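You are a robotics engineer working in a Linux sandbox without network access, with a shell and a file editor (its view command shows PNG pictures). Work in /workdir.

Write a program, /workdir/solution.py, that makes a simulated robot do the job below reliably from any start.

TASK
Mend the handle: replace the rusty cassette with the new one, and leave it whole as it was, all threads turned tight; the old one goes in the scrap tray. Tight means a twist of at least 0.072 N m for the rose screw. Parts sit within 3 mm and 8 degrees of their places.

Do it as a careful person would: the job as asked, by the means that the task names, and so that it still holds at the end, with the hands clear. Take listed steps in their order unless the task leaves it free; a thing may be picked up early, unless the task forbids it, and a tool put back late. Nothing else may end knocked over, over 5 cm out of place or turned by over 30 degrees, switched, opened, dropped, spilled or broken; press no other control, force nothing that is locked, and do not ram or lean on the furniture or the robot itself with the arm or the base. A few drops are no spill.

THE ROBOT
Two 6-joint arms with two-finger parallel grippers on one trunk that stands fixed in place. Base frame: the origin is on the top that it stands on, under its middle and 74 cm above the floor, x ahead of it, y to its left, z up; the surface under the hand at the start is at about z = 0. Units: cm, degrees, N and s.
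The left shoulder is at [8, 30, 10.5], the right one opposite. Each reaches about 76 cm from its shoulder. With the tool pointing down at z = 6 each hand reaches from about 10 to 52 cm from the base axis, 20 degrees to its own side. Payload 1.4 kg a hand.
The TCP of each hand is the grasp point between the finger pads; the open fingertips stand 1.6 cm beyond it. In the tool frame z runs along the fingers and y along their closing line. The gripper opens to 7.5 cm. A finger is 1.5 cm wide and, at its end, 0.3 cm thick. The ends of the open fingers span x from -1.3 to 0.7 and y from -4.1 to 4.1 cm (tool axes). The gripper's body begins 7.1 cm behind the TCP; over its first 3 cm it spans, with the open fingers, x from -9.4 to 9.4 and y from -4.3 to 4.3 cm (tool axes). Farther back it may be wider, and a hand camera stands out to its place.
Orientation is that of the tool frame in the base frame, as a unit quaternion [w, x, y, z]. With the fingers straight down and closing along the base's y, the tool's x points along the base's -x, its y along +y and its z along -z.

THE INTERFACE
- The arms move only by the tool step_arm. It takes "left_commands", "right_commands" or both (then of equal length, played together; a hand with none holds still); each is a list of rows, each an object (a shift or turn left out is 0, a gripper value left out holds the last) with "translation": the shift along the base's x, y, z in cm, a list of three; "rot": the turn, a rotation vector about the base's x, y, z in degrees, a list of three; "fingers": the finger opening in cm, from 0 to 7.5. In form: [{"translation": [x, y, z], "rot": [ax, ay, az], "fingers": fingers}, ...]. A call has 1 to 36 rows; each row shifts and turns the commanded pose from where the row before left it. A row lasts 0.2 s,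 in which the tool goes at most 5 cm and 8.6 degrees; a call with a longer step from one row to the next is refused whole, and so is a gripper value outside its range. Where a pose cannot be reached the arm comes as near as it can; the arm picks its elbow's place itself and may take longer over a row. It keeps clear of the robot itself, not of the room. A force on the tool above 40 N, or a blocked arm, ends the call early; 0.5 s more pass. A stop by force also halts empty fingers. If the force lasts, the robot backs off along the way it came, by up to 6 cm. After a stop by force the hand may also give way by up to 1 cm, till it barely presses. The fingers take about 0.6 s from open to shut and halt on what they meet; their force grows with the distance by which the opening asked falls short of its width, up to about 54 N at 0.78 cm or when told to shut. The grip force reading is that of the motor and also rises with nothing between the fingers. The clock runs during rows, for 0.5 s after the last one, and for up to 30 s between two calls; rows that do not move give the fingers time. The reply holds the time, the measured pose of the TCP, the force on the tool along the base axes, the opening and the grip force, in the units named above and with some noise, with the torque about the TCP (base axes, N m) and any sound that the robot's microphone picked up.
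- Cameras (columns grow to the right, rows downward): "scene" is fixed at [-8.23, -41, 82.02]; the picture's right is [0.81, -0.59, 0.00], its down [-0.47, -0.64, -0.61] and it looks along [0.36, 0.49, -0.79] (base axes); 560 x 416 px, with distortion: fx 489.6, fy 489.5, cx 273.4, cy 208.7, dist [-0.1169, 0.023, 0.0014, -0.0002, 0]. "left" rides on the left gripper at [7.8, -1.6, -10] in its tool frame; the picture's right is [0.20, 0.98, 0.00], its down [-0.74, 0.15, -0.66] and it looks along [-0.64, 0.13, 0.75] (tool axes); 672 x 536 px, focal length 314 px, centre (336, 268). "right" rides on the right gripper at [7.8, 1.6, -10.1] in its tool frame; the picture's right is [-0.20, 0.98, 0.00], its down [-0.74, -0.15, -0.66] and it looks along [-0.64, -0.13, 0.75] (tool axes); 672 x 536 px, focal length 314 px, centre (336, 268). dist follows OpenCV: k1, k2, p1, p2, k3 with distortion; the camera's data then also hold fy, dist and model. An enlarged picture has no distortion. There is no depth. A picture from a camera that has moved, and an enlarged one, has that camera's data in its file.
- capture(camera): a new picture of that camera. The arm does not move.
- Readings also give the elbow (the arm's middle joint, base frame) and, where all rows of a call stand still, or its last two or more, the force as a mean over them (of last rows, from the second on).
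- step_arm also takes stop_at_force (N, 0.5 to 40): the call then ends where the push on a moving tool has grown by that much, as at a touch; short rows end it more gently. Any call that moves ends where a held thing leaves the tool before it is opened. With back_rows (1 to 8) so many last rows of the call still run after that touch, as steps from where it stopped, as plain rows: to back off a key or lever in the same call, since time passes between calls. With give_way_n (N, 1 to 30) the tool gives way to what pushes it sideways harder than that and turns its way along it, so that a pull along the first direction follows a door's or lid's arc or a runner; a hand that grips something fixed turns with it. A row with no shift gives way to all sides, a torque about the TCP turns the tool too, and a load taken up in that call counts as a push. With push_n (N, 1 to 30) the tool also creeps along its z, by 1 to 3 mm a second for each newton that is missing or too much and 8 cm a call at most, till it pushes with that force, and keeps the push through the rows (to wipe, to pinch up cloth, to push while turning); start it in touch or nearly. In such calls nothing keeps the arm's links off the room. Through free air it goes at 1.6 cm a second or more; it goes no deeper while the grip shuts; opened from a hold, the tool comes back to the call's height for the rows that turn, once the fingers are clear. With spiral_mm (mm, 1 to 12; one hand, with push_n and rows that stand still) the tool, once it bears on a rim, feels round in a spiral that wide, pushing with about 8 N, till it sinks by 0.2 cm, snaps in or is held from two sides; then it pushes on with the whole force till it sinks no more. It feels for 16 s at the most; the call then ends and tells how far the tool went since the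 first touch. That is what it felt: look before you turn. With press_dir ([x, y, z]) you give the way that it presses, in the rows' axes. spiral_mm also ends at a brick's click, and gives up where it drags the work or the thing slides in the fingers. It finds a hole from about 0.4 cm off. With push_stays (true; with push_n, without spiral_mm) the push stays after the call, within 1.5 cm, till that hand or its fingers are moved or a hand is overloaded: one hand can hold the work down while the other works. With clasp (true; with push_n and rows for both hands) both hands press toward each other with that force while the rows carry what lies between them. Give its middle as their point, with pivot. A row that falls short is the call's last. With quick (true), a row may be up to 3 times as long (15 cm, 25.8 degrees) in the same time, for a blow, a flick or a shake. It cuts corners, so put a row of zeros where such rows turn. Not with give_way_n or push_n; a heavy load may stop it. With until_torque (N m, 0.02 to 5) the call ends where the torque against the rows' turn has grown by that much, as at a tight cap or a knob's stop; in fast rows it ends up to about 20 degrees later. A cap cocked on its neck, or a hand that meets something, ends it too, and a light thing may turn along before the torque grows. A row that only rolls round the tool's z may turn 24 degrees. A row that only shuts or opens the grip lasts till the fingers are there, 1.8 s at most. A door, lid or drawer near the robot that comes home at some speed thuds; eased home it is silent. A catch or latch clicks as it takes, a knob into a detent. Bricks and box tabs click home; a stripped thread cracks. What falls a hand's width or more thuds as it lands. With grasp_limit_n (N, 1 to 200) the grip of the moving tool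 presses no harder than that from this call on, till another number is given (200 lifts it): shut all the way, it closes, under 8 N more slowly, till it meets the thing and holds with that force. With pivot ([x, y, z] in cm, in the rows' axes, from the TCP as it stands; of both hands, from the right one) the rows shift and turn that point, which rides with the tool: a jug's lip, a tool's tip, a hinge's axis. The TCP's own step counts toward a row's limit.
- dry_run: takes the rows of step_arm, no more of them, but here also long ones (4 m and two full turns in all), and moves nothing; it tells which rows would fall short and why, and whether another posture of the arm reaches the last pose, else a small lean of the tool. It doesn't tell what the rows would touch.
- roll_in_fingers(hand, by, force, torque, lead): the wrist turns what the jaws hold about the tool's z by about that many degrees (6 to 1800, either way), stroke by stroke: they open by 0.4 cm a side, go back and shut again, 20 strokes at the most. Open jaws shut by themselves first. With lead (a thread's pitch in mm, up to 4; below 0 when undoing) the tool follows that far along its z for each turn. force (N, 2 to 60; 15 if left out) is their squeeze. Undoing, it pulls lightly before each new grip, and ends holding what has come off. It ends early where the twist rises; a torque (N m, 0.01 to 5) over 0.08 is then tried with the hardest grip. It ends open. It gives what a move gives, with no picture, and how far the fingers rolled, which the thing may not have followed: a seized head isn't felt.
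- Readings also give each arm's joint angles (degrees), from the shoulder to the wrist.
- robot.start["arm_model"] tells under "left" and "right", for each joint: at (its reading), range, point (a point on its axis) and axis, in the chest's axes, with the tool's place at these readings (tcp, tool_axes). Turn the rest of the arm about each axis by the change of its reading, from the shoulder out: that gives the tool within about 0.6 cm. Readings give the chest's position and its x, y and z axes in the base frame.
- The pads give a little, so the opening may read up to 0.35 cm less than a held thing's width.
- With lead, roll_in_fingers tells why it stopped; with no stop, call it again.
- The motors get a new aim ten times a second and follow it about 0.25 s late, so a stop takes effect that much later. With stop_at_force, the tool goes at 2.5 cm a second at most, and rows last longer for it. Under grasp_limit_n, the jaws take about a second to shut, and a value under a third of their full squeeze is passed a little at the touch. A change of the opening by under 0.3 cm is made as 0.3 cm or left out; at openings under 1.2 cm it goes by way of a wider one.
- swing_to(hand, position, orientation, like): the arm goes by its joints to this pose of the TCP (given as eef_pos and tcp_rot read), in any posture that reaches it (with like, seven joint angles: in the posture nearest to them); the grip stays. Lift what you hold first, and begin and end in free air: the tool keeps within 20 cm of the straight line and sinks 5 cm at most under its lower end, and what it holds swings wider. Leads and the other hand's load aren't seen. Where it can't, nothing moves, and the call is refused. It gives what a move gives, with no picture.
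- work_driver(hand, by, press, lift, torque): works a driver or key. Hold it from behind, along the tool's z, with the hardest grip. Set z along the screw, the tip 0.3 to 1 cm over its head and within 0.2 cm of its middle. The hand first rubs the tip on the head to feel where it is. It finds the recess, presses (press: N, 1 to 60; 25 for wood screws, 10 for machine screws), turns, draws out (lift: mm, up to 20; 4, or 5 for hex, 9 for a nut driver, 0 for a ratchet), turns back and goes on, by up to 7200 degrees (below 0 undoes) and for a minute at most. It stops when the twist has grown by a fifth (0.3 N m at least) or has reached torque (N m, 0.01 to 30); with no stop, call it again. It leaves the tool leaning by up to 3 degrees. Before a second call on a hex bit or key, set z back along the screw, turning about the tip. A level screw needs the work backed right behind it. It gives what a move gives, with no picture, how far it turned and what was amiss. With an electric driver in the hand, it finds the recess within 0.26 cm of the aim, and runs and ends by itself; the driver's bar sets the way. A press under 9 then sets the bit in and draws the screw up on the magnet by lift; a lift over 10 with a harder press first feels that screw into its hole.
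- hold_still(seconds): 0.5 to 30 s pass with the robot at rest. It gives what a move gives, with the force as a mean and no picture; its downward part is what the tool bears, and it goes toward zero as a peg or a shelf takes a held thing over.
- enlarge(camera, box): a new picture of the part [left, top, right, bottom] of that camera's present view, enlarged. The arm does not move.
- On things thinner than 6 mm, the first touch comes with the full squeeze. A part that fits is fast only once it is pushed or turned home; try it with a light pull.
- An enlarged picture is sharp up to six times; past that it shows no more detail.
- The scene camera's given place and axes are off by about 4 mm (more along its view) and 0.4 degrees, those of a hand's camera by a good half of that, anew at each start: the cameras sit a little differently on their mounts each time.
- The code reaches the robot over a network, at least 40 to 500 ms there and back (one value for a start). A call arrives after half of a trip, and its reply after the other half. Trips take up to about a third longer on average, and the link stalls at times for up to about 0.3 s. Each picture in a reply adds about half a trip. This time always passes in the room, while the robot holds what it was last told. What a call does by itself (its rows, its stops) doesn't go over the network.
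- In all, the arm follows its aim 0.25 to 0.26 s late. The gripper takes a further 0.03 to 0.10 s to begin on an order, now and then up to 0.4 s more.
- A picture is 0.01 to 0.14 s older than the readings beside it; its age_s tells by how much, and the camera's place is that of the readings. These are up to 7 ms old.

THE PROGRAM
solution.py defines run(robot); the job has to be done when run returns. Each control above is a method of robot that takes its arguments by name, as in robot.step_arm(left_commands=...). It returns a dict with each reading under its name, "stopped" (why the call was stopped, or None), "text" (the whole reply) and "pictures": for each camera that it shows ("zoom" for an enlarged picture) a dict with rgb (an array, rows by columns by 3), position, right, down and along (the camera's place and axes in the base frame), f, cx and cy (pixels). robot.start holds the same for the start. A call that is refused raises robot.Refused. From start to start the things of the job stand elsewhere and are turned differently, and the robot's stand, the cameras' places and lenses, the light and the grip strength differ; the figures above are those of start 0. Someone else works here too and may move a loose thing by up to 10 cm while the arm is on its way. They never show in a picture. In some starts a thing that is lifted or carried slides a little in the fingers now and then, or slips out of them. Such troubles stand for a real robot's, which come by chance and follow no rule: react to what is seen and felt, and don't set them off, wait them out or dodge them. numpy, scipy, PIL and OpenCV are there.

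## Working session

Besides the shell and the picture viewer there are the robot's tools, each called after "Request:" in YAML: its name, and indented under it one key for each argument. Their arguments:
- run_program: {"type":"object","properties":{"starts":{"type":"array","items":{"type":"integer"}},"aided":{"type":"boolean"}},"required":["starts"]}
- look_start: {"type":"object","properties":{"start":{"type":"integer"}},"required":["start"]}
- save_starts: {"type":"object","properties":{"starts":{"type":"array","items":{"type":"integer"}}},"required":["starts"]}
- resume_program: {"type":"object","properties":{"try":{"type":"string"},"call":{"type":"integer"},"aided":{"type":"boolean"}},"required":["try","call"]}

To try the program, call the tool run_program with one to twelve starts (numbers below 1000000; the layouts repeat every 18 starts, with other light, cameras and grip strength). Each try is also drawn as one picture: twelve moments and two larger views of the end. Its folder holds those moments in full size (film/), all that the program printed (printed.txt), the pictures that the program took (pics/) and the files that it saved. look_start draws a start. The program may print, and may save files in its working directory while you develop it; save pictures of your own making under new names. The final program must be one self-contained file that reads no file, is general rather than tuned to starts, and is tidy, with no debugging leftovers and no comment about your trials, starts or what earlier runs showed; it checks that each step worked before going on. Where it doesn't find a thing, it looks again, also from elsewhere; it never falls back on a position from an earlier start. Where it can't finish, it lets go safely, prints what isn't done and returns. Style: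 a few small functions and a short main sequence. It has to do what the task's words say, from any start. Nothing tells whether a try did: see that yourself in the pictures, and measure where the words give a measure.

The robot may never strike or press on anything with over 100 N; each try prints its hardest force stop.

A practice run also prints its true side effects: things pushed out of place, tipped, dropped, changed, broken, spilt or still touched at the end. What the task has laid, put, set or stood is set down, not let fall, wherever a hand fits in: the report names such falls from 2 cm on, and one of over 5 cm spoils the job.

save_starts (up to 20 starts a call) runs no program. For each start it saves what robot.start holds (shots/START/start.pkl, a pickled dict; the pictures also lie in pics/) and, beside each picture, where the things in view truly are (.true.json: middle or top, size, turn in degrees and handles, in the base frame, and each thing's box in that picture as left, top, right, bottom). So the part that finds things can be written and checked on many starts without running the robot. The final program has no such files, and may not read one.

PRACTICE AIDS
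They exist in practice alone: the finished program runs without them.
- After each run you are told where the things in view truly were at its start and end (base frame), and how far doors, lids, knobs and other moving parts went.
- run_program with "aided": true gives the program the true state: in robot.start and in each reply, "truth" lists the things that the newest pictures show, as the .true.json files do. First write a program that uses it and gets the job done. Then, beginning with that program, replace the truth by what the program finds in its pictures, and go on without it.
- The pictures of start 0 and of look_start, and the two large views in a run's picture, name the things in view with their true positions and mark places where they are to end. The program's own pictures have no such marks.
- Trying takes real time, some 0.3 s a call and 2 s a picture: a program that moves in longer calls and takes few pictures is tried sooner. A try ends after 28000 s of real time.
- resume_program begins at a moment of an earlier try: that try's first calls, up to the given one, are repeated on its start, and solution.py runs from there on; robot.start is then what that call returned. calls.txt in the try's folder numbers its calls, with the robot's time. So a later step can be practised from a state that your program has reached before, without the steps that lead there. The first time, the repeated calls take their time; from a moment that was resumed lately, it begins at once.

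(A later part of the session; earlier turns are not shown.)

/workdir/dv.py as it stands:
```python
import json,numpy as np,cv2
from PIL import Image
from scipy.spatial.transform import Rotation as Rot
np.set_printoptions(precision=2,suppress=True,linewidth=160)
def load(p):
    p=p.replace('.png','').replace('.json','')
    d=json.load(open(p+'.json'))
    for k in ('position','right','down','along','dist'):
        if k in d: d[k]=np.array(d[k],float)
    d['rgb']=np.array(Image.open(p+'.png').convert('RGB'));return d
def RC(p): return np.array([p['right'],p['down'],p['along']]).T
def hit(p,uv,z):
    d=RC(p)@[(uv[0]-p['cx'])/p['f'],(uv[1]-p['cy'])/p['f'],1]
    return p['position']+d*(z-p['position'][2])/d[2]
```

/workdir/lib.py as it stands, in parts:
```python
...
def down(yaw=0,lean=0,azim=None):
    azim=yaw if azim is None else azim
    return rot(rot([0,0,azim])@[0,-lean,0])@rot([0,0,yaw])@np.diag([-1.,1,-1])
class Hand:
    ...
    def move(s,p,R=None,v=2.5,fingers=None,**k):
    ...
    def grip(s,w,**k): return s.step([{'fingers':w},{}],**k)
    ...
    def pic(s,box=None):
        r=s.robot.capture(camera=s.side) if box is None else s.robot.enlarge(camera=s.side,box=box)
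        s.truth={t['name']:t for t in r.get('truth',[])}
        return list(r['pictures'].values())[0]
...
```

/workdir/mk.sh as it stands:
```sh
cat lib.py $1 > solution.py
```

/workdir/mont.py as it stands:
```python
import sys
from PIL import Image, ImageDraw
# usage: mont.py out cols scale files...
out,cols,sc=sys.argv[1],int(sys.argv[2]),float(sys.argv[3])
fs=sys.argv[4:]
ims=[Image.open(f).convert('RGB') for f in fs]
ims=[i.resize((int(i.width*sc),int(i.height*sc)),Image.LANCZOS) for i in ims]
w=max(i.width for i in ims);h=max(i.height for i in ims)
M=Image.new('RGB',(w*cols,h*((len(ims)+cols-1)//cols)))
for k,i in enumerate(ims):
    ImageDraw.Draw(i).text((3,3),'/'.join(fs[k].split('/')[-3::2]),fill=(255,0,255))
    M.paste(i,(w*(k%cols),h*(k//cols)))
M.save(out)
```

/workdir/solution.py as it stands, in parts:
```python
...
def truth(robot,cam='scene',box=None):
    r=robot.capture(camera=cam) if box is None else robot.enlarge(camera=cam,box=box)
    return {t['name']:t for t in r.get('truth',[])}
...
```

View /workdir/tmp/a.png

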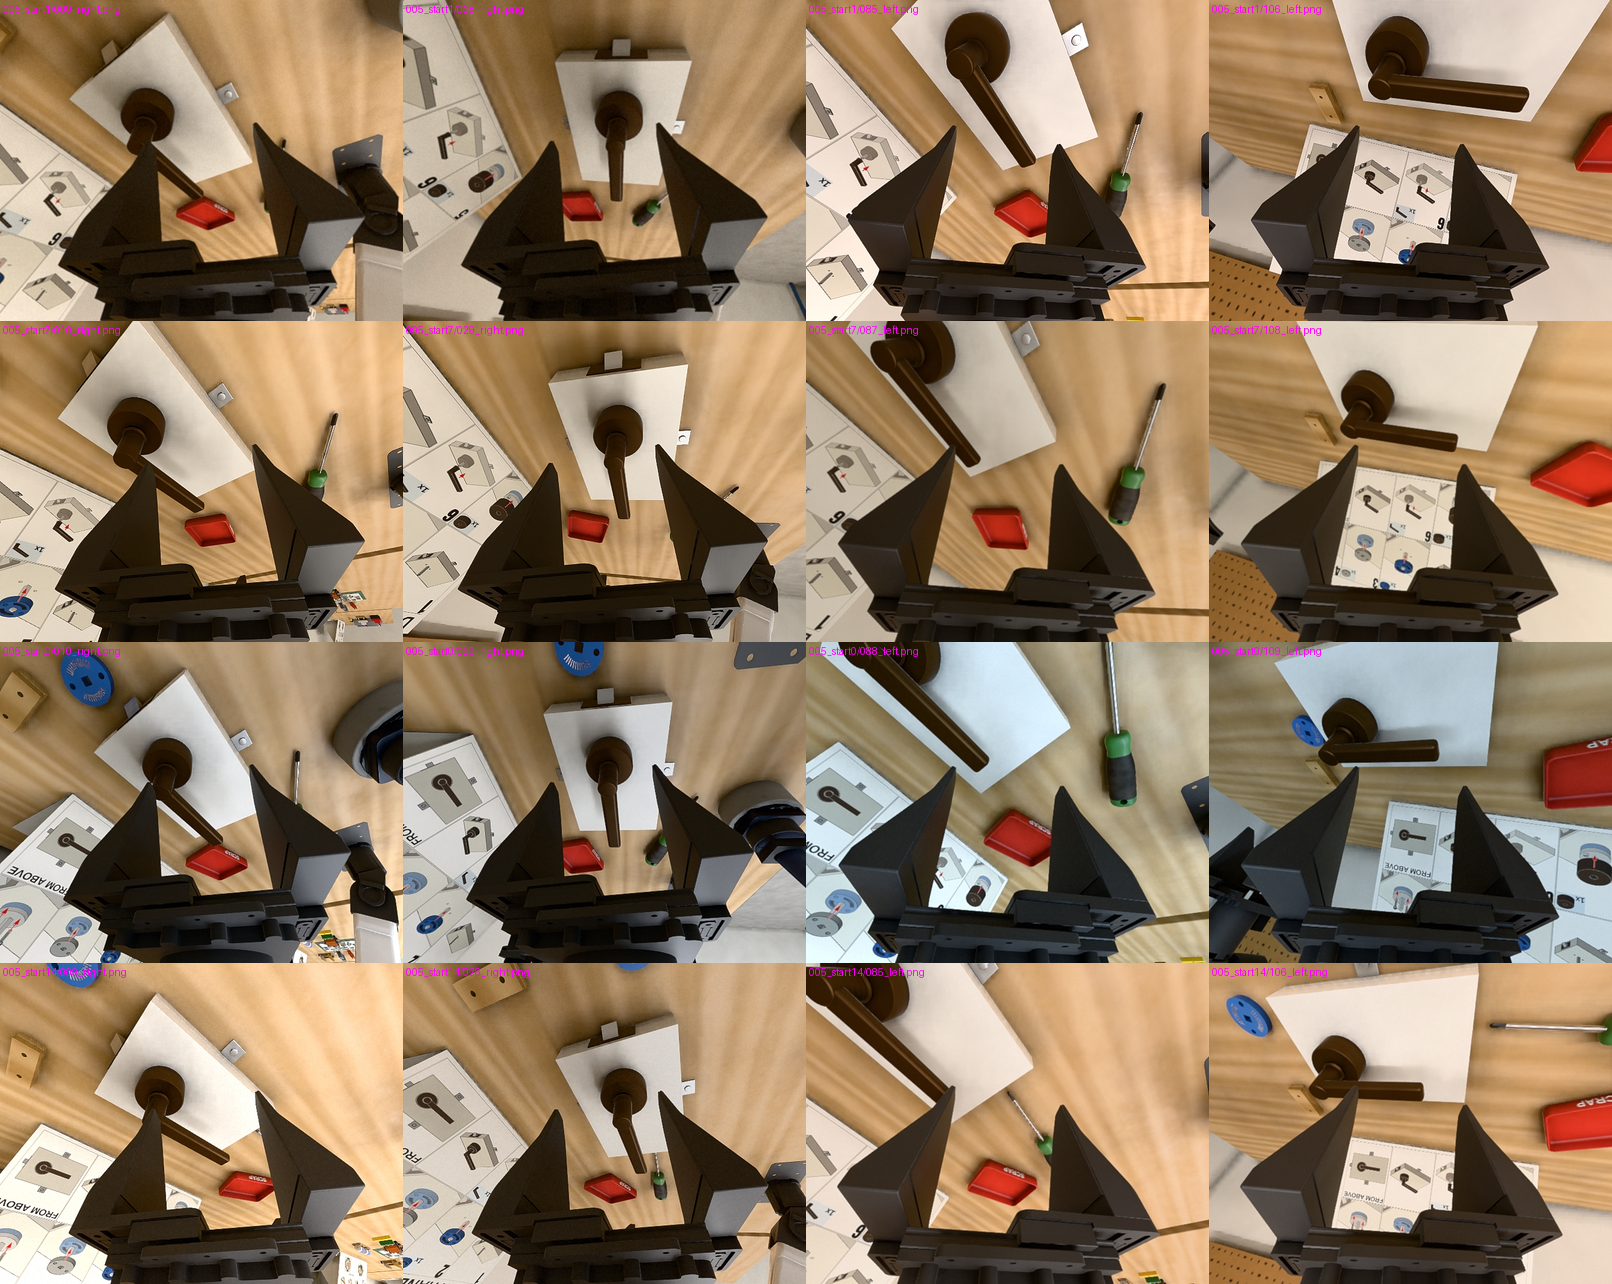

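```bash
cd /workdir; cat > vis.py <<'E'
import numpy as np, cv2
from scipy.optimize import least_squares
from scipy.ndimage import gaussian_filter1d
def rot(v): return cv2.Rodrigues(np.radians(np.asarray(v,float)))[0]
def rotvec(R): return np.degrees(cv2.Rodrigues(R)[0].ravel())
def pose(p=(0,0,0),R=np.eye(3)):
    T=np.eye(4);T[:3,:3]=R;T[:3,3]=p;return T
def nudge(x): return pose(x[:3],rot(x[3:6]))
def apply(T,P): return np.asarray(P)@T[:3,:3].T+T[:3,3]
inv=np.linalg.inv
def unit(v): return v/np.linalg.norm(v,axis=-1,keepdims=True)
class View:
    def __init__(s,pic):
        u,_,vt=np.linalg.svd(np.array([pic['right'],pic['down'],pic['along']]).T)
        s.T=pose(pic['position'],u@vt); s.f=pic['f']; s.c=np.array([pic['cx'],pic['cy']])-0.5
        s.rgb=pic['rgb']; s.log=np.log(s.rgb.astype(np.float32)+8)
    def project(s,P,T=None):
        C=apply(inv(s.T if T is None else T),P)
        return s.c+s.f*C[...,:2]/np.maximum(C[...,2:],0.5)
    def rays(s,uv):
        uv=(np.asarray(uv,float)-s.c)/s.f
        return np.concatenate([uv,np.ones_like(uv[...,:1])],-1)
    def hit(s,uv,z):
        d=s.rays(uv)@s.T[:3,:3].T
        return s.T[:3,3]+d*(z-s.T[2,3])/d[...,2:]
    def inside(s,uv,m=3):
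        return np.all((uv>m)&(uv<np.array(s.rgb.shape[1::-1])-1-m),axis=-1)
def sample(img,uv):
    uv=uv.astype(np.float32)
    return cv2.remap(img,uv[...,0],uv[...,1],cv2.INTER_LINEAR,borderMode=cv2.BORDER_REPLICATE)
DOOR=np.array([[-7,-6,3.5],[7,-6,3.5],[7,15,3.5],[-7,15,3.5]])
def door_edges(v,c,reach=30):
    corners=DOOR+[c[0],c[1],0]
    img=cv2.GaussianBlur(v.log,(0,0),0.8)
    g=np.stack(np.meshgrid(np.linspace(-5,5,15),np.linspace(-4,13,21),[3.5]),-1).reshape(-1,3)+[c[0],c[1],0]
    uv=v.project(g); uv=uv[v.inside(uv)]
    if len(uv)<10: return []
    col=sample(img,uv[None])[0]; white=np.median(col[col[:,2]>=np.percentile(col[:,2],90)-0.2],axis=0)
    out=[]
    for k in range(4):
        a,b=corners[k],corners[(k+1)%4]
        P=a+np.linspace(.02,.98,100)[:,None]*(b-a); o=unit(np.cross(b-a,[0,0,1]))
        uv=v.project(P); ok=v.inside(uv,-reach/2); P,uv=P[ok],uv[ok]
        if len(uv)<12: continue
        t=unit(uv[-1]-uv[0]); n=np.array([t[1],-t[0]]); n*=np.sign(n@(v.project(P[0]+.1*o)-uv[0]))
        face=np.mean((v.project(P-[0,0,3.5])-uv)@n)
        L=np.linalg.norm(uv[-1]-uv[0]); N=int(L/3)
        if N<10: continue
        w=np.linspace(0,1,N); uv=uv[0]+w[:,None]*(uv[-1]-uv[0])
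        s=np.arange(-reach-6,reach+7); pts=uv[:,None]+s[:,None]*n
        pr=sample(img,pts)
        drop=-np.gradient(pr[...,2]+pr[...,1],axis=1)/2
        i,e=np.roll(pr,3,1),np.roll(pr,-4,1)
        good=(abs(i[...,2]-i[...,0]-white[2]+white[0])<.13)&(i[...,2]>white[2]-.6)&(e[...,0]>i[...,0]-.8)&v.inside(pts)
        vote=np.clip(drop/.03,0,1)*good
        e0,e1=np.meshgrid(np.arange(2*reach+1)+6,np.arange(2*reach+1)+6)
        idx=np.rint(e0[...,None]*(1-w)+e1[...,None]*w).astype(int)
        score=(vote*(1+drop))[np.arange(N),idx].sum(-1)
        best=np.unravel_index(score.argmax(),score.shape)
        if face>4:
            inner=np.where((e0<e0[best]-3)&(e1<e1[best]-3),score,0)
            if inner.max()>.5*score.max(): best=np.unravel_index(inner.argmax(),score.shape)
        if score[best]<max(8,.2*N): continue
        j=idx[best][:,None]+np.arange(-2,3); r=np.arange(N)
        j=j[r,drop[r[:,None],j].argmax(1)]
        y0,y1,y2=drop[r,j-1],drop[r,j],drop[r,j+1]
        ok=(vote[r,j]>.4)&(y1>=y0)&(y1>=y2)
        q=(uv+(s[j]+.5*(y0-y2)/np.minimum(y0-2*y1+y2,-1e-6))[:,None]*n)[ok]
        if len(q)<8: continue
        l=cv2.fitLine(q.astype(np.float32),cv2.DIST_L1,0,.01,.01).ravel()
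        q=q[abs((q-l[2:])@[l[1],-l[0]])<.7]
        if len(q)<8: continue
        l=cv2.fitLine(q.astype(np.float32),cv2.DIST_L2,0,.01,.01).ravel()
        sd=np.std((q-l[2:])@l[:2]); ends=l[2:]+np.outer([-sd,sd],l[:2])
        out.append(dict(k=k,q=q,rays=unit(v.rays(ends)),face=face,n=len(q)))
    return out
def edge_res(T,edges,corners):
    out=[]
    for e in edges:
        a,b=corners[e['k']],corners[(e['k']+1)%4]
        n=unit(np.cross(a-T[:3,3],b-a))
        out+=list(e['rays']@T[:3,:3].T@n*314/(1.5 if 0<e['face']<5 else .3 if e['face']>0 else .15))
    return np.array(out)
E
cat > cal1.py <<'E'
import pickle,sys,time
from vis import *
from PIL import Image
np.set_printoptions(precision=2,suppress=True,linewidth=170)
for st in (1,7,0,14):
    D,M=pickle.load(open(f'runs/005_start{st}/cal.pkl','rb'))
    for i,d in enumerate(D):
        v=View(d['pic']); c=d['c']; E=door_edges(v,c); d['E']=E; d['T']=v.T
        cs=DOOR+[c[0],c[1],0]; tool=pose(d['p'],d['R']); mount=inv(tool)@v.T
        f=lambda x: pose(d['p']+x[:3],rot(x[3:])@d['R'])@mount
        s=least_squares(lambda x:np.r_[edge_res(f(x),E,cs),x/[1,1,1,4,4,4]],np.zeros(6))
        if st==7: print(d['side'],d['q'][[0,1,3,4,5,6]],s.x,[e['n'] for e in E],round(s.cost,1))
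        im=v.rgb.copy()
        for e in E:
            for q in e['q']: cv2.circle(im,tuple(np.rint(q).astype(int)),1,(255,0,255),-1)
        Image.fromarray(im).save(f'tmp/e{st}_{i:02d}.png'); del d['pic']
    pickle.dump((D,M),open(f'tmp/cal{st}.pkl','wb'))
E
time OMP_NUM_THREADS=1 python3 cal1.py
```

```text
right [ 60.7   7.4  92.1  75.6  90.6 -81.7] [-0.49  0.87 -0.27  0.86 -0.66  3.22] [34, 47, 89] 0.9
right [51.4 13.3 85.5 74.8 90.2 -9.1] [-0.24  0.71 -0.25  0.64 -1.06  3.37] [35, 25, 34, 91] 0.8
right [ 49.9  12.1  86.5  71.7  91.1 -51.3] [-0.29  0.8  -0.19  0.6  -1.08  3.45] [78, 34, 83] 0.8
right [28.   9.4 90.  73.8 89.3 52.3] [-0.03  0.49  0.13  0.16 -0.39  3.15] [64, 102, 34] 0.4
right [ 45.8   4.9  93.4  70.7  91.5 -88.5] [-0.31  0.8  -0.08  0.62 -1.19  3.3 ] [27, 49, 25, 58] 0.8
right [36.5 11.1 85.2 75.  89.1 60.4] [-0.28  0.46 -0.07  0.37 -1.23  3.42] [53, 80, 39, 72] 0.6
right [ 40.5   8.3  89.8  72.3  90.9 -49. ] [-0.11  0.63 -0.08  0.61 -1.26  3.16] [43, 60, 27, 40] 0.6
right [31.6 14.6 83.9 67.4 89.9  6.9] [-0.09  0.51 -0.05  0.2  -1.52  3.51] [16, 77, 49] 0.6
right [44.6  9.9 86.8 72.  88.8 41.7] [-0.21  0.48 -0.14  0.36 -1.31  3.33] [44, 46, 102] 0.6
right [35.2  4.6 93.5 70.9 88.8 62.5] [-0.24  0.41 -0.02  0.25 -1.36  3.33] [51, 76, 32, 71] 0.6
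right [ 55.3  12.2  87.   73.5  90.4 -54.1] [-0.27  0.75 -0.27  0.72 -0.88  3.14] [77, 36, 79] 0.7
right [ 59.   -1.2 100.9  72.1  91.1 -66.8] [-0.37  0.91 -0.22  0.59 -0.92  3.16] [62, 27, 72] 0.9
right [ 37.3   7.9  88.8  76.5  90.7 -38.9] [-0.09  0.64 -0.1   0.76 -1.21  3.23] [37, 52, 17, 40] 0.6
right [ 43.4   5.9  90.9  76.4  90.8 -54.1] [-0.16  0.7  -0.13  0.8  -1.08  3.14] [39, 40, 30, 58] 0.6
right [40.   5.9 91.9 73.6 89.5 12.9] [-0.2   0.58 -0.13  0.48 -1.31  3.44] [20, 19, 35, 87] 0.6
right [ 54.8  -1.2  98.9  73.4  91.3 -57.3] [-0.26  0.79 -0.22  0.77 -0.92  3.24] [23, 78, 19, 64] 0.8
right [30.3  6.9 91.  69.  88.2 50.7] [-0.16  0.47  0.12 -0.02 -1.07  3.36] [64, 88, 35] 0.5
right [46.6 10.3 88.9 79.2 89.8 21.9] [-0.19  0.61 -0.18  0.59 -1.05  2.88] [17, 16, 84] 0.5
left [ 66.    6.5  95.1  64.3  92.2 -91.4] [ 0.04 -0.   -0.01 -0.52 -0.11 -2.25] [88] 0.2
left [ 63.   12.7  83.   71.   90.8 -21.3] [-0.47 -1.09  0.44 -2.98 -4.36 -2.75] [31, 21, 74] 2.2
left [49.6 11.7 84.5 65.4 89.  23.2] [-0.15 -1.3   0.17 -0.93 -5.01 -2.06] [43, 52, 97] 1.8
left [42.4  6.3 94.1 71.7 89.2 91.2] [-0.29 -1.06  0.01 -0.4  -5.09 -2.66] [87, 45, 66] 1.7
left [54.7 12.5 83.9 76.1 89.  46.9] [  5.07   2.09  -0.66 -13.43  18.35  -8.78] [24, 23, 16, 78] 1239.0
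left [50.  12.3 85.  75.5 89.4 29.3] [-0.03 -1.25 -0.18 -1.28 -4.81 -2.71] [30, 28, 80] 1.8
left [ 47.2  12.5  85.   66.4  91.  -23.9] [ 0.13 -1.02  0.28 -1.42 -4.28 -2.89] [14, 59, 75] 1.7
left [ 65.   14.5  82.8  74.1  90.9 -38.1] [-0.45 -1.91  0.19 -1.94 -4.4  -2.47] [27, 80, 74] 3.0
left [43.3  5.9 91.6 67.2 88.1 48.6] [-0.14 -1.08  0.06 -0.53 -5.12 -2.33] [56, 43, 98] 1.6
left [44.7 10.6 87.7 61.2 88.4 33.9] [-0.01 -1.01  0.16 -0.79 -5.15 -1.75] [56, 59, 52] 1.5
left [ 59.5   8.9  89.   77.4  90.5 -65.5] [-0.32 -1.82  0.23 -1.57 -4.52 -2.54] [14, 72, 62] 2.7
left [55.4 14.  84.4 62.4 89.4  4.4] [-0.22 -0.44  0.43 -3.58 -4.08 -2.95] [38, 82] 1.4
left [47.  13.8 86.4 63.1 88.  63. ] [-0.3  -1.18  0.1  -0.7  -5.17 -2.17] [57, 35, 102] 1.8
left [ 64.4  14.2  81.5  69.7  91.7 -47.4] [-0.02 -1.24  0.44 -3.31 -3.39 -3.1 ] [28, 54, 61] 2.3
left [36.5 11.2 86.2 70.  89.1 34.4] [ 0.21 -0.89 -0.1  -0.12 -4.78 -2.61] [42, 18, 61] 1.4
left [ 60.8   5.6  91.2  68.5  91.8 -52.8] [-0.06 -1.13  0.5  -2.79 -3.84 -2.87] [30, 65, 63] 2.0
left [ 57.7  14.4  82.7  65.6  91.  -20.9] [-0.4  -1.79  0.36 -1.24 -4.92 -1.84] [28, 26, 62] 3.1
left [54.2  5.6 95.4 66.3 88.4 86.6] [-0.18 -0.78 -0.38 -1.9  -5.79 -2.49] [15, 29, 85] 1.8
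real	0m34.678s
user	0m33.919s
sys	0m0.550s
```

```bash
cd /workdir; export OMP_NUM_THREADS=1; cat > cal2.py <<'E'
import pickle,sys,time
from vis import *
np.set_printoptions(precision=2,suppress=True,linewidth=190)
J=[0,1,3,4,5,6]
def axes(m,q):
    T=pose([0,0,10.5]);A=[];P=[]
    for j in J:
        a,p=np.array(m['axis'][j]),np.array(m['point'][j])
        A.append(T[:3,:3]@a);P.append(apply(T,p))
        r=rot(a*(q[j]-m['at'][j]));T=T@pose(p-r@p,r)
    return np.array(A),np.array(P)
def corr(A,P,dq):
    T=np.eye(4)
    for a,p,d in zip(A,P,dq):
        r=rot(a*d);T=T@pose(p-r@p,r)
    return T
for st in (1,7,0,14):
    DD,M=pickle.load(open(f'tmp/cal{st}.pkl','rb'))
    for side in ('right','left'):
        D=[d for d in DD if d['side']==side and len(d['E'])>=3]
        for d in D: d['A'],d['P']=axes(M[side],d['q'])
        def cam(x,d):
            dq=x[:6].copy()
            rr=np.linalg.norm(d['P'][3,:2]-d['P'][0,:2])-35
            dq[1]+=x[15]*rr/35
            return pose(x[12:15])@corr(d['A'],d['P'],dq)@d['T']@nudge(x[6:12])
        def res(x):
            dd=DOOR+np.array([[-x[16],-x[17],0],[x[16],-x[17],0],[x[16],x[17],0],[-x[16],x[17],0]])
            return [edge_res(cam(x,d),d['E'],dd+[*d['c'][:2],0]) for d in D]
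        sg=np.array([2]*6+[.2]*3+[.3]*3+[.2]*3+[1,.1,.1])
        s=least_squares(lambda x:np.r_[np.concatenate(res(x)),x/sg],np.zeros(18),loss='soft_l1',max_nfev=25,f_scale=3)
        r=res(s.x)
        print(st,side,s.x[:6],s.x[6:12],s.x[12:]); print('    ',np.array([np.sqrt(np.mean(a**2)) for a in r]))
E
time timeout 500 python3 cal2.py
```

```text
1 right [ 0.65  0.35  0.31 -0.4   0.85  2.07] [ 0.03  0.46 -0.57  0.06 -0.04  0.14] [ 0.27 -0.4  -0.34 -0.3   0.06  0.12]
     [2.4  1.72 5.45 2.88 2.7  2.25 2.84 1.47 3.75 1.28 4.34 1.72 1.29 1.66 2.63 1.66 1.07 1.85]
1 left [0.63 0.03 0.13 0.07 1.73 0.34] [-0.02 -0.24 -0.32 -0.25  0.04  0.03] [ 0.13 -0.07 -0.02  0.85  0.04  0.11]
     [4.43 1.84 2.72 3.41 1.99 1.84 1.95 4.03 2.39 8.54 3.37 2.41 3.69 3.59 3.96 3.32 4.28]
7 right [ 0.49  0.11  0.7  -1.78 -0.58 -2.92] [ 0.06  0.25 -0.18 -0.04  0.04  0.06] [-0.2  -0.08 -0.11  0.37 -0.02  0.02]
     [3.01 3.28 3.18 0.82 2.45 2.28 3.03 1.19 1.43 2.17 5.2  2.38 2.43 1.59 4.14 1.67 2.16 1.9 ]
7 left [ 1.02 -0.1   0.2  -4.01  3.   -2.08] [ 0.05  0.09 -0.06  0.05 -0.18 -0.18] [-1.55 -0.31  0.02  0.36  0.07  0.08]
     [  3.67   0.62   2.87 144.24   1.5    0.98   1.11   2.38   5.34   1.94   0.96   1.72   1.87   1.01   2.65   3.58]
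0 right [ 0.35  0.25  0.4   1.34  0.26 -0.21] [ 0.08  0.71 -1.06  0.18  0.2   0.13] [ 0.83 -0.11 -0.7   0.11 -0.    0.05]
     [2.59 2.01 2.04 2.52 2.67 2.16 2.52 1.83 3.55 1.9  2.59 2.01 1.96 1.55 2.38 1.81 1.68 2.09]
0 left [0.72 0.14 0.16 0.88 1.14 1.39] [ 0.08 -0.04  0.03 -0.09 -0.54 -0.23] [ 0.54  0.   -0.35  0.31  0.02  0.09]
     [4.74 2.67 1.71 1.39 1.93 1.68 2.78 2.88 1.64 8.06 2.48 3.09 1.72 4.   5.3  2.65 4.85 1.96]
14 right [0.48 0.33 0.78 1.06 1.06 6.45] [-0.23 -0.05 -0.72  0.15 -0.14  0.18] [ 0.87 -0.48  0.12 -0.55  0.06  0.11]
     [2.59 1.58 1.74 1.9  1.38 1.73 1.65 1.63 1.56 1.2  3.12 1.41 1.25 1.86 3.13 0.74 2.43 2.59]
14 left [ 0.05  0.78 -1.38  5.05 -1.14 -7.46] [ 0.    0.12  0.21  0.12 -0.19 -0.17] [ 1.52  0.37 -0.59  1.01  0.15  0.3 ]
     [  8.73   3.33   5.12   5.3   13.58  19.23   3.09 174.14   5.24   5.05   3.88 196.27   9.12   2.45]
real	0m7.729s
user	0m7.538s
sys	0m0.068s
```

```bash
cd /workdir; export OMP_NUM_THREADS=1
python3 - <<'E'
s=open('cal2.py').read()
s=s.replace("return pose(x[12:15])@corr(d['A'],d['P'],dq)@d['T']@nudge(x[6:12])",
"""a5,a6=d['A'][4],d['A'][5]
            w=np.array([a5,np.cross(a6,a5),a6]).T@x[18:21]
            C=corr(d['A'][3:],[d['p']]*3,dq[3:])
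            return pose(x[12:15])@corr(d['A'][:3],d['P'][:3],dq[:3])@pose(w)@C@d['T']@nudge(x[6:12])""")
s=s.replace("sg=np.array([2]*6+[.2]*3+[.3]*3+[.2]*3+[1,.1,.1])","sg=np.array([2]*3+[4]*3+[.2]*3+[.3]*3+[.3]*3+[1,.1,.1]+[1,1,1])").replace("np.zeros(18)","np.zeros(21)").replace("'soft_l1',max_nfev=25,f_scale=3)","'soft_l1',max_nfev=25,f_scale=3);s=least_squares(lambda x:np.r_[np.concatenate(res(x))/2,x/sg],s.x,loss='cauchy',max_nfev=25,f_scale=2)")
open('cal3.py','w').write(s)
E
time timeout 500 python3 cal3.py
```

```text
1 right [ 0.58 -0.14  1.04 -0.57  0.83  2.22] [ 0.23 -0.03 -0.07 -0.   -0.06 -0.11] [ 0.29 -0.31 -0.33  0.24  0.04  0.1  -0.42 -0.2  -0.63]
     [2.14 1.53 5.5  2.75 1.71 1.81 2.39 1.37 4.1  0.94 4.13 1.69 1.65 1.35 2.09 1.47 1.35 1.31]
1 left [ 0.86 -0.18  0.59 -0.46  2.14  0.54] [ 0.01 -0.19 -0.18  0.07 -0.02 -0.02] [ 0.17  0.   -0.1   0.57  0.04  0.12  0.2   0.43  0.26]
     [6.23 1.54 2.16 3.07 2.58 2.13 2.91 3.38 3.32 7.97 3.03 3.62 3.79 2.11 2.09 2.43 3.37]
7 right [ 0.52  0.03  0.09 -1.05 -0.25 -2.92] [-0.24  0.05  0.06 -0.09  0.16  0.23] [-0.25 -0.18 -0.46  0.6  -0.    0.01 -0.63  0.27 -0.28]
     [1.7  4.15 3.04 0.86 2.14 2.41 2.81 1.23 1.45 2.2  5.76 2.4  3.01 1.61 5.25 1.9  2.15 1.8 ]
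7 left [ 1.01  0.39 -1.96 -2.32  2.87 -2.03] [ 0.09 -0.05 -0.03 -0.19  0.11  0.07] [-1.78 -0.47 -0.45  0.34  0.07  0.15  0.84  1.09 -0.15]
     [  3.32   1.5    1.67 148.27   0.92   2.32   1.28   2.38   7.31   2.96   2.15   2.28   0.55   1.69   2.41   2.93]
0 right [ 0.09 -0.16  1.82  0.39  0.71 -0.45] [-0.04 -0.09 -0.14  0.08  0.27  0.25] [ 0.98 -0.08 -0.6   0.38 -0.01  0.01  0.09  0.28 -1.53]
     [1.55 2.11 1.28 1.9  2.29 2.35 1.99 1.92 2.21 1.49 2.13 0.92 2.57 1.44 1.38 1.43 1.17 0.63]
0 left [ 0.82 -0.17  1.2  -0.07  1.09  1.36] [-0.15  0.04  0.04  0.08 -0.27 -0.14] [ 0.56 -0.11 -0.07  0.42 -0.    0.08 -0.1   0.41 -0.06]
     [3.76 2.32 1.48 1.42 2.24 1.43 3.44 2.12 0.84 9.26 2.2  1.65 1.92 3.92 5.95 2.05 3.7  2.13]
14 right [ 0.39  0.09  2.35 -0.4   0.86  6.65] [ 0.28 -0.29 -0.54  0.2  -0.14 -0.18] [ 0.97 -0.32  0.55 -0.37  0.02  0.08  0.01 -0.32 -0.35]
     [2.85 1.65 1.94 1.97 1.81 3.18 1.59 1.76 1.93 1.7  2.56 1.88 1.1  1.93 2.4  0.78 1.71 2.06]
14 left [ 0.02 -0.08  0.98  3.89 -0.71 -7.96] [ 0.84  0.04  0.04 -0.67 -0.47 -0.58] [ 1.85 -0.08  0.04  0.34  0.06  0.16 -1.62 -0.52 -0.24]
     [ 10.17   3.37   2.18   2.05  18.22  20.45   1.52 181.39   5.84   4.12   2.64 204.14   9.7    1.31]
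real	0m15.477s
user	0m14.797s
sys	0m0.182s
```

```bash
cd /workdir; cat > exp2.py <<'E'
def run(robot):
    h=Hand(robot,'right'); l=Hand(robot,'left')
    h.move([33,-14,15],down(0,0))
    h.pic([380,185,492,275]); h.pic([195,215,307,305]); h.grip(0); h.pic([280,200,392,290])
    h.move([28,-8,16],down(10,0)); h.grip(1.0)
    l.move([30,14,16],down(-30,10))
    l.move([27,3,19],down(-90,25))
    p=l.pic()
    d=(h.p+[0,0,-.5]-p['position']); u=p['cx']+p['f']*(d@p['right'])/(d@p['along']); v=p['cy']+p['f']*(d@p['down'])/(d@p['along'])
    l.pic([int(u-70),int(v-56),int(u+70),int(v+56)])
E
sh mk.sh exp2.py
```

```text
(no output)
```

Request:
run_program:
  starts: [9]
  aided: true

```text
start 9: the program ran to its end; ended at 13 s after 11 calls; force stops 0; side effects: none; picture: runs/006_start9/film.png
truly, at the start (base frame, cm): new cassette middle [31.0, -16.8, 0.5], turned 157.0 degrees; rose cover middle [33.0, -7.5, 4.8], turned -90.0 degrees; door lever middle [33.0, -2.6, 8.1], turned -90.0 degrees; handle scrap top [41.6, 19.9, 0.4], turned -116.0 degrees; scrap tray middle [41.6, 19.9, 1.1], turned -116.0 degrees; cross screwdriver middle [26.9, 26.5, 1.5], turned -66.0 degrees; door handle leaflet middle [61.3, 6.0, 13.3], turned -90.0 degrees
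truly, at the end (base frame, cm): new cassette middle [31.0, -16.8, 0.5], turned 157.0 degrees; rose cover middle [33.0, -7.5, 4.8], turned -90.0 degrees; door lever middle [33.0, -2.6, 8.1], turned -90.0 degrees; handle scrap top [41.6, 19.9, 0.4], turned -116.0 degrees; scrap tray middle [41.6, 19.9, 1.1], turned -116.0 degrees; cross screwdriver middle [26.9, 26.5, 1.5], turned -66.0 degrees; door handle leaflet middle [61.3, 6.0, 13.3], turned -90.0 degrees
```

```bash
cd /workdir; python3 mont.py tmp/a.png 3 0.75 $(ls runs/006_start9/pics/*.png | tail -5)
```

```text
(no output)
```

View /workdir/tmp/a.png

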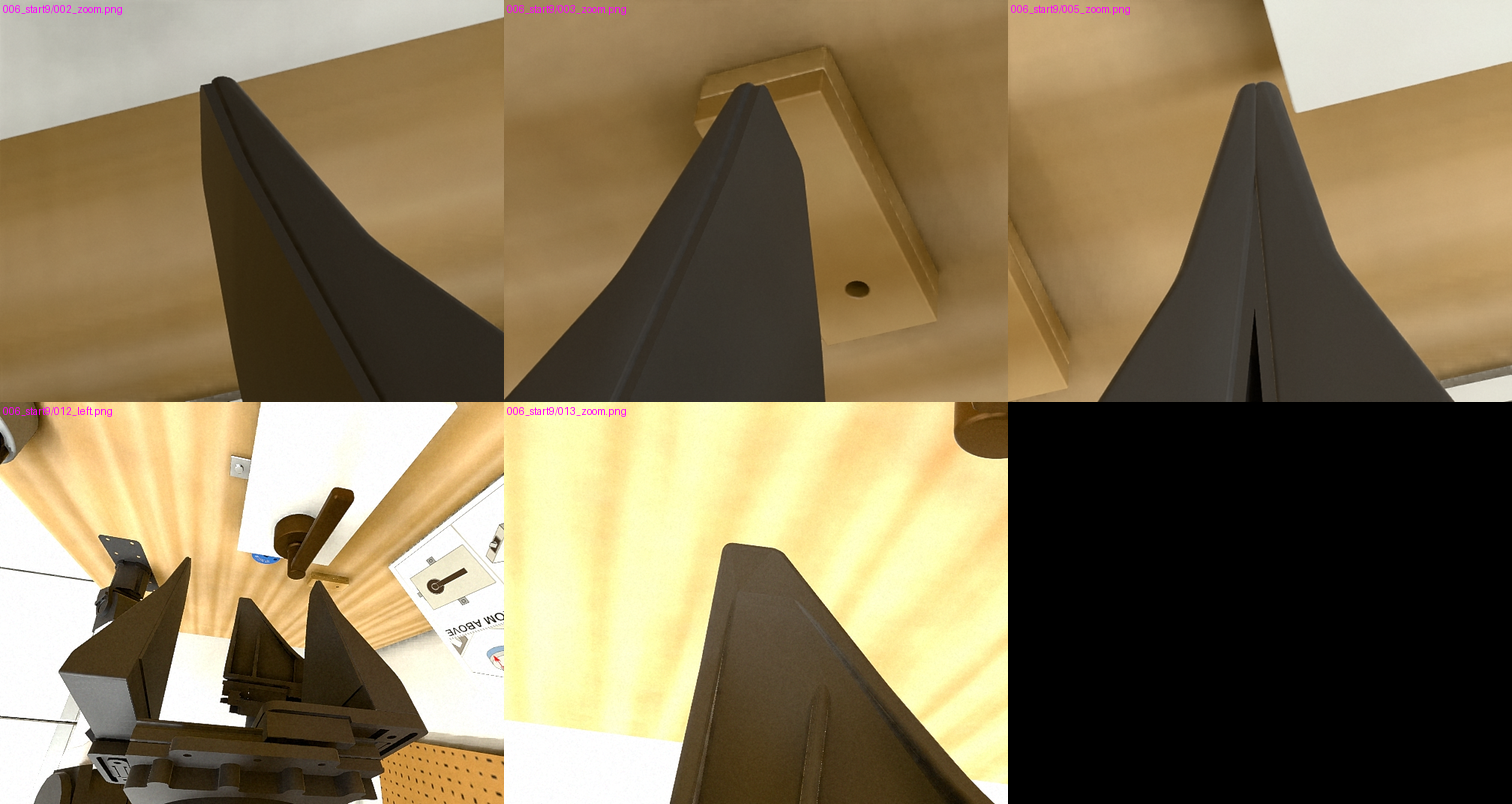

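```bash
cd /workdir; export OMP_NUM_THREADS=1; cat > t.py <<'E'
import pickle
from vis import *
from dv import load,Rot
from scipy import ndimage as ni
for side in ('right','left'):
    out=[];ms=[]
    for s in range(18):
        S=pickle.load(open(f'shots/{s}/start.pkl','rb'))
        v=View(S['pictures'][side]); w,x,y,z=S[side+'_tcp_rot']
        m=inv(pose(S[side+'_eef_pos'],Rot.from_quat([x,y,z,w]).as_matrix()))@v.T; v.T=m; ms.append(np.r_[m[:3,3],rotvec(m[:3,:3]),v.f,v.c])
        row=[]
        for sg in (-1,1):
            uv=v.project(np.array([.3,sg*3.9,1.6])).astype(int)
            sub=cv2.resize(v.rgb[uv[1]-20:uv[1]+20,uv[0]-20:uv[0]+20,0],None,fx=8,fy=8,interpolation=cv2.INTER_CUBIC)
            mk=sub<(np.percentile(sub,3)+np.median(sub))/2
            lab,n=ni.label(mk); mk=lab==np.bincount(lab[-1][lab[-1]>0]).argmax()
            ys,xs=np.nonzero(mk); t=np.array([xs[ys<ys.min()+10].mean(),ys.min()-.5]); t=(t+.5)/8-.5+uv-20
            row+=list(v.hit(t,1.6)[:2])
        out.append(row)
    out=np.array(out);print(side,np.mean(ms,0),np.std(ms,0));print(np.median(out,0),np.mean(out,0),out.std(0),np.std(out[:,3]-out[:,1]),np.std(out[:,2]-out[:,0]))
    if side=='right':
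        print(out[9]); M=pose(np.mean(ms,0)[:3],rot(np.mean(ms,0)[3:6]))
        for f,y,pts in (('002',3.75,[(201,86),(212,82),(203,180),(250,168),(243,400)]),('003',-3.75,[(765-504,86),(754-504,84),(802-504,165),(722-504,160)])):
            v=View(load(f'runs/006_start9/pics/{f}_zoom'))
            for p in pts:
                d=M[:3,:3]@v.rays(np.array(p)/.75); print(M[:3,3]+d*(y-M[1,3])/d[1],M[:3,3]+d*(1.6-M[2,3])/d[2])
v=View(load('runs/006_start9/pics/013_zoom'))
for p in [(724,543),(781,550),(700,660),(865,660),(672,800),(990,800)]:
    d=v.T[:3,:3]@v.rays((np.array(p)-[504,402])/.75); n=rot([0,0,10])@[0,1,0]; o=np.array([28,-8,16]); print(rot([0,0,-10])@(v.T[:3,3]+d*((o-v.T[:3,3])@n+.8)/(d@n)-o))
E
python3 t.py
```

```text
right [  7.81   1.63 -10.04 -29.47 -36.22  96.81 314.2  335.5  267.5 ] [0.03 0.05 0.02 0.05 0.05 0.06 0.   0.   0.  ]
[ 0.64 -3.86  0.71  3.89] [ 0.58 -3.9   0.82  3.96] [0.17 0.17 0.32 0.17] 0.2021739550297393 0.36252716900274434
[ 0.64 -3.87  1.31  3.82]
[1.1  3.75 0.79] [0.6  3.91 1.6 ]
[1.41 3.75 0.33] [0.62 4.01 1.6 ]
[0.1  3.75 0.81] [-0.46  3.91  1.6 ]
[ 1.42  3.75 -0.99] [-0.41  4.36  1.6 ]
[-1.24  3.75 -0.74] [-3.52  4.28  1.6 ]
[ 0.51 -3.75  1.78] [ 0.62 -3.67  1.6 ]
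[ 0.69 -3.75  1.56] [ 0.66 -3.77  1.6 ]
[-0.55 -3.75  1.79] [-0.41 -3.66  1.6 ]
[ 0.75 -3.75  0.24] [-0.18 -4.46  1.6 ]
left [  7.82  -1.63 -10.04 -34.38 -27.93  74.73 314.2  335.5  267.5 ] [0.03 0.02 0.02 0.08 0.07 0.07 0.   0.   0.  ]
[ 0.53 -4.    0.55  3.94] [ 0.58 -3.99  0.57  3.93] [0.22 0.17 0.22 0.14] 0.1814202395830488 0.02705861092529969
[-0.7   0.8  -1.52]
[ 0.53  0.8  -1.46]
[-0.91  0.8   1.16]
[2.45 0.8  0.86]
[-1.12  0.8   4.06]
[5.02 0.8  3.52]
```

```bash
cd /workdir; export OMP_NUM_THREADS=1
cat > arm.py <<'E'
import pickle
from scipy.spatial.transform import Rotation
from scipy import ndimage
np.set_printoptions(precision=2,suppress=True,linewidth=200)
def down(yaw=0,lean=0,azim=None):
    azim=yaw if azim is None else azim
    return rot(rot([0,0,azim])@[0,-lean,0])@rot([0,0,yaw])@np.diag([-1.,1,-1])
def about(p,v):
    R=rot(v); return pose(p-R@p,R)
JOINTS=[0,1,3,4,5,6]
SPREAD=np.array([1,.7,1.2,3,3,4]+[.17]*3+[.2]*3+[1,1,.7,.5]+[.3]*3+[.06]*3+[.2]*3)
class Hand:
    def __init__(s,robot,side,model=None):
        s.robot,s.side=robot,side
        m=(model or robot.start['arm_model'])[side]
        s.axis,s.point,s.at,s.range=(np.array(m[k])[JOINTS] for k in ('axis','point','at','range'))
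        s.point=s.point+robot.start['chest position']
        s.rest=pose(np.add(m['tcp'],robot.start['chest position']),Rotation.from_matrix(np.transpose(m['tool_axes'])).as_matrix())
        s.base=s.point[0,:2]
        s.x=np.zeros(len(SPREAD)); s.cov=np.diag(SPREAD**2); s.seen_at=np.zeros(6)
        s.take(robot.start); s.aim=s.read.copy()
    def take(s,r):
        s.r=r; w,x,y,z=r[s.side+'_tcp_rot']; s.read=pose(r[s.side+'_eef_pos'],Rotation.from_quat([x,y,z,w]).as_matrix())
        s.q=np.array(r[s.side+'_joint angles'])[JOINTS]; s.w=r[s.side+'_grip_width']; s.F=np.array(r[s.side+'_force'])
        return r
    def chain(s,q):
        T=np.eye(4);A=[];P=[]
        for a,p,d in zip(s.axis,s.point,q-s.at):
            A.append(T[:3,:3]@a);P.append(apply(T,p));T=T@about(p,a*d)
        return T@s.rest,np.array(A),np.array(P)
    def azim(s,p): return np.degrees(np.arctan2(p[1]-s.base[1],p[0]-s.base[0]))
    def ik(s,G):
        q=s.at.copy(); az=s.azim(G[:3,3]); q[0]=az*s.axis[0,2]
        q[5]=((np.degrees(np.arctan2(-G[0,1],G[1,1]))-az+180)%360-180)*s.axis[5,2]
        for i in range(12):
            T,A,P=s.chain(q); e=np.r_[G[:3,3]-T[:3,3],rotvec(G[:3,:3]@T[:3,:3].T)]
            if abs(e).max()<.01: return q,True
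            J=np.r_[np.radians(np.cross(A,T[:3,3]-P)).T,A.T]
            d=np.linalg.solve(J.T@J+1e-6*np.eye(6),J.T@e)
            q=q+d*min(1,25/abs(d).max())
        return q,False
    def true(s,read,q,x=None,AP=None):
        if x is None:
            x=s.x.copy(); x[21:]*=s.kept(q)
        A,P=AP or s.chain(q)[1:]
        dq=x[:6].copy(); dq[1]+=x[15]*(np.linalg.norm(P[3,:2]-s.base)/35-1)
        T=pose(x[12:15])
        for a,p,d in zip(A,P,dq): T=T@about(p,a*d)
        T=T@pose(x[16:19]@[A[4],np.cross(A[5],A[4]),A[5]])@read
        return T
    def kept(s,q): return np.exp(-np.linalg.norm((q-s.seen_at)*[1,1,1,1,1,.2])/15)
E
python3 - <<'E'
s=open('/workdir/arm.py').read()
s=s.replace("x=s.x.copy(); x[21:]*=s.kept(q)","x=s.x.copy(); x[19:]*=s.kept(q)").replace("@read\n        return T\n","@read\n        return pose(T[:3,3]+x[19:22],rot(x[22:25])@T[:3,:3])\n")
s+='''
    @property
    def T(s): return s.true(s.read,s.q)
    @property
    def p(s): return s.T[:3,3]
    def order(s,G):
        read=G.copy()
        for i in range(3):
            q,ok=s.ik(read)
            read=read@inv(s.true(read,q if ok else s.q))@G
        return read,(min((q-s.range[:,0]).min(),(s.range[:,1]-q).min()) if ok else -99)
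    def step(s,rows,**k):
        r=s.take(s.robot.step_arm(**{s.side+'_commands':rows},**k))
        if r['stopped']: print('STOP',r['stopped'])
        return r
    def move(s,G,v=2.5,fingers=None,**k):
        read,margin=s.order(G)
        if margin<0: print('UNREACHABLE',G[:3,3],margin)
        d=read[:3,3]-s.aim[:3,3]; a=rotvec(read[:3,:3]@s.aim[:3,:3].T)
        n=int(max(1,np.ceil(np.linalg.norm(d)/v),np.ceil(np.linalg.norm(a)/8)))
        row={'translation':(d/n).tolist(),'rot':(a/n).tolist()}
        if fingers is not None: row['fingers']=fingers
        rows=[row]*n+[{}]
        for i in range(0,len(rows),36):
            r=s.step(rows[i:i+36],**k)
            if r['stopped']: break
        s.aim=s.read.copy() if r['stopped'] else read
        return r
    def grip(s,w,**k): return s.step([{'fingers':w},{}],**k)
    def look(s,box=None):
        r=s.robot.capture(camera=s.side) if box is None else s.robot.enlarge(camera=s.side,box=[int(b) for b in box])
        s.truth={t['name']:t for t in r.get('truth',[])}
        v=View(list(r['pictures'].values())[0]); v.mount=inv(s.read)@v.T
        if box is None: s.wide=v
        s.place(v); return v
    def place(s,v): v.T=s.T@v.mount@nudge(s.x[6:12])
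    def zoom(s,P,k=6):
        s.place(s.wide); uv=s.wide.project(np.array(P,float)); size=np.array([672,536]); h=size/k/2
        uv=np.clip(uv,h,size-h); return s.look(np.r_[uv-h,uv+h].round())
    def learn(s,v,residual):
        k=np.r_[np.ones(19),[s.kept(s.q)]*6]
        x0=s.x*k; L=np.linalg.cholesky(s.cov*np.outer(k,k)+np.diag(SPREAD**2*(1-k*k)+1e-10)); AP=s.chain(s.q)[1:]
        def f(z):
            x=x0+L@z; T=s.true(s.read,s.q,x,AP)
            return np.r_[residual(T,T@v.mount@nudge(x[6:12])),z]
        fit=least_squares(f,np.zeros(len(x0)),method='lm')
        if fit.cost<25:
            s.x=x0+L@fit.x; s.cov=L@inv(fit.jac.T@fit.jac)@L.T; s.seen_at=s.q; s.place(v)
        return fit.cost
    def door(s,c,reach=12):
        v=s.look(); E=door_edges(v,c,reach); p0=s.T
        cost=s.learn(v,lambda T,C:edge_res(C,E,DOOR+[c[0],c[1],0])/2)
        print('  door',[e['n'] for e in E],round(cost,1),s.p-p0[:3,3],rotvec(s.T[:3,:3]@p0[:3,:3].T)); return v
    def tips(s):
        for sg in (-1,1):
            P=np.array([.57,sg*(s.w/2+.15),1.6]); v=s.zoom(apply(s.T,P))
            g=cv2.GaussianBlur(v.log[...,0],(0,0),1.5); lo,hi=np.percentile(g,[8,60])
            lab,n=ndimage.label(g<.35*lo+.65*hi); mk=lab==np.bincount(lab[-1][lab[-1]>0]).argmax()
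            ys,xs=np.nonzero(mk); m=v.mount; d=v.rays(np.c_[xs,ys])@m[:3,:3].T; h=m[:3,3]+d*(1.6-m[2,3])/d[:,2:]
            top=h[:,0].max(); tip=np.array([top,h[h[:,0]>top-.06,1].mean(),1.6]); uv=v.project(tip,m)
            print('  tip',tip,s.learn(v,lambda T,C:(v.project(apply(T,P),C)-uv)/2.5),s.x[6:12])
    def show(s,t=''):
        print(t,'t',s.r['time_s'],'p',s.p,'z',s.T[:3,2]*57.3,'err',s.read[:3,3]-s.aim[:3,3],rotvec(s.read[:3,:3]@s.aim[:3,:3].T),'F',s.F,'M',s.r[s.side+'_moment'],'w',s.w,'gf',s.r[s.side+'_finger_force'],extra(s.r))
    def tr(s,*names):
        s.look()
        for k,t in s.truth.items():
            if any(n in k for n in names): print('    TRUE',k,t.get('centre',t.get('top')),t['size'],t['yaw'],t.get('tilt'),t.get('foot_top_z'))
    def save(s,name): pickle.dump({k:v for k,v in s.__dict__.items() if k in ('x','cov','seen_at','aim')},open(name+'.pkl','wb')); print('SAVED',name,s.r['time_s'])
    def restore(s,path): s.__dict__.update(pickle.load(open(path,'rb')))
def extra(r):
    return {k:v for k,v in r.items() if not k.startswith(('left','right','chest','time_s','text','truth','pictures','arm_model')) and v is not None}
'''
open('/workdir/arm.py','w').write(s)
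E
echo 'cat vis.py arm.py $@ > solution.py' > mk.sh
cat > exp3.py <<'E'
def run(robot):
    c=np.array([t['centre'] for t in robot.start['truth'] if t['name']=='rose cover'][0])*[1,1,0]
    h=Hand(robot,'right'); az=h.azim(c)
    h.look(); h.tips()
    h.move(pose(c+[-2,-3,14.5],down(az-30,4,az))); h.door(c,35)
    h.move(pose(c+[-3,-3,14.5],down(az+10,4,az))); h.door(c)
    h.move(pose(c+[0,0,13],down(90))); h.door(c)
    h.move(pose(c+[0,0,9.2],down(90)),fingers=4); h.door(c); h.show('at lever')
    h.move(pose(c+[0,0,9.2],down(90)))
    h.grip(0); h.show('grip'); h.tr('lever')
    for z in (9.5,9.8,10.2,10.8,11.5,12.3,13):
        h.move(pose(c+[0,0,z],down(90)),v=.3); h.show('pull'); h.tr('lever')
    h.zoom(c+[0,0,8],4)
    h.move(pose(c+[5.3,-7.6,12.5],down(90)))
    for z in (4.5,4.1,3.8,3.5):
        h.move(pose(c+[5.3,-7.6,z],down(90)),v=1.5); h.show('lay'); h.tr('lever')
    h.grip(4); h.show(); h.tr('lever')
    h.move(pose(c+[5.3,-7.6,11],down(90)),fingers=7.5); h.tr('lever')
    h.move(pose(c+[0,0,11.5],down(az))); h.door(c); h.zoom(c+[0,0,7],4)
    h.move(pose(c+[0,0,6],down(az))); h.door(c); h.move(pose(c+[0,0,6],down(az)))
    h.grip(0); h.show('grip'); h.tr('cover')
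    for z in (6.3,6.7,7.2,8,10,11.7):
        h.move(pose(c+[0,0,z],down(az)),v=.3); h.show('pull'); h.tr('cover','rusty','screw','rose')
    h.zoom(c+[0,0,6],4)
    h.save('a')
E
sh mk.sh exp3.py
```

```text
(no output)
```

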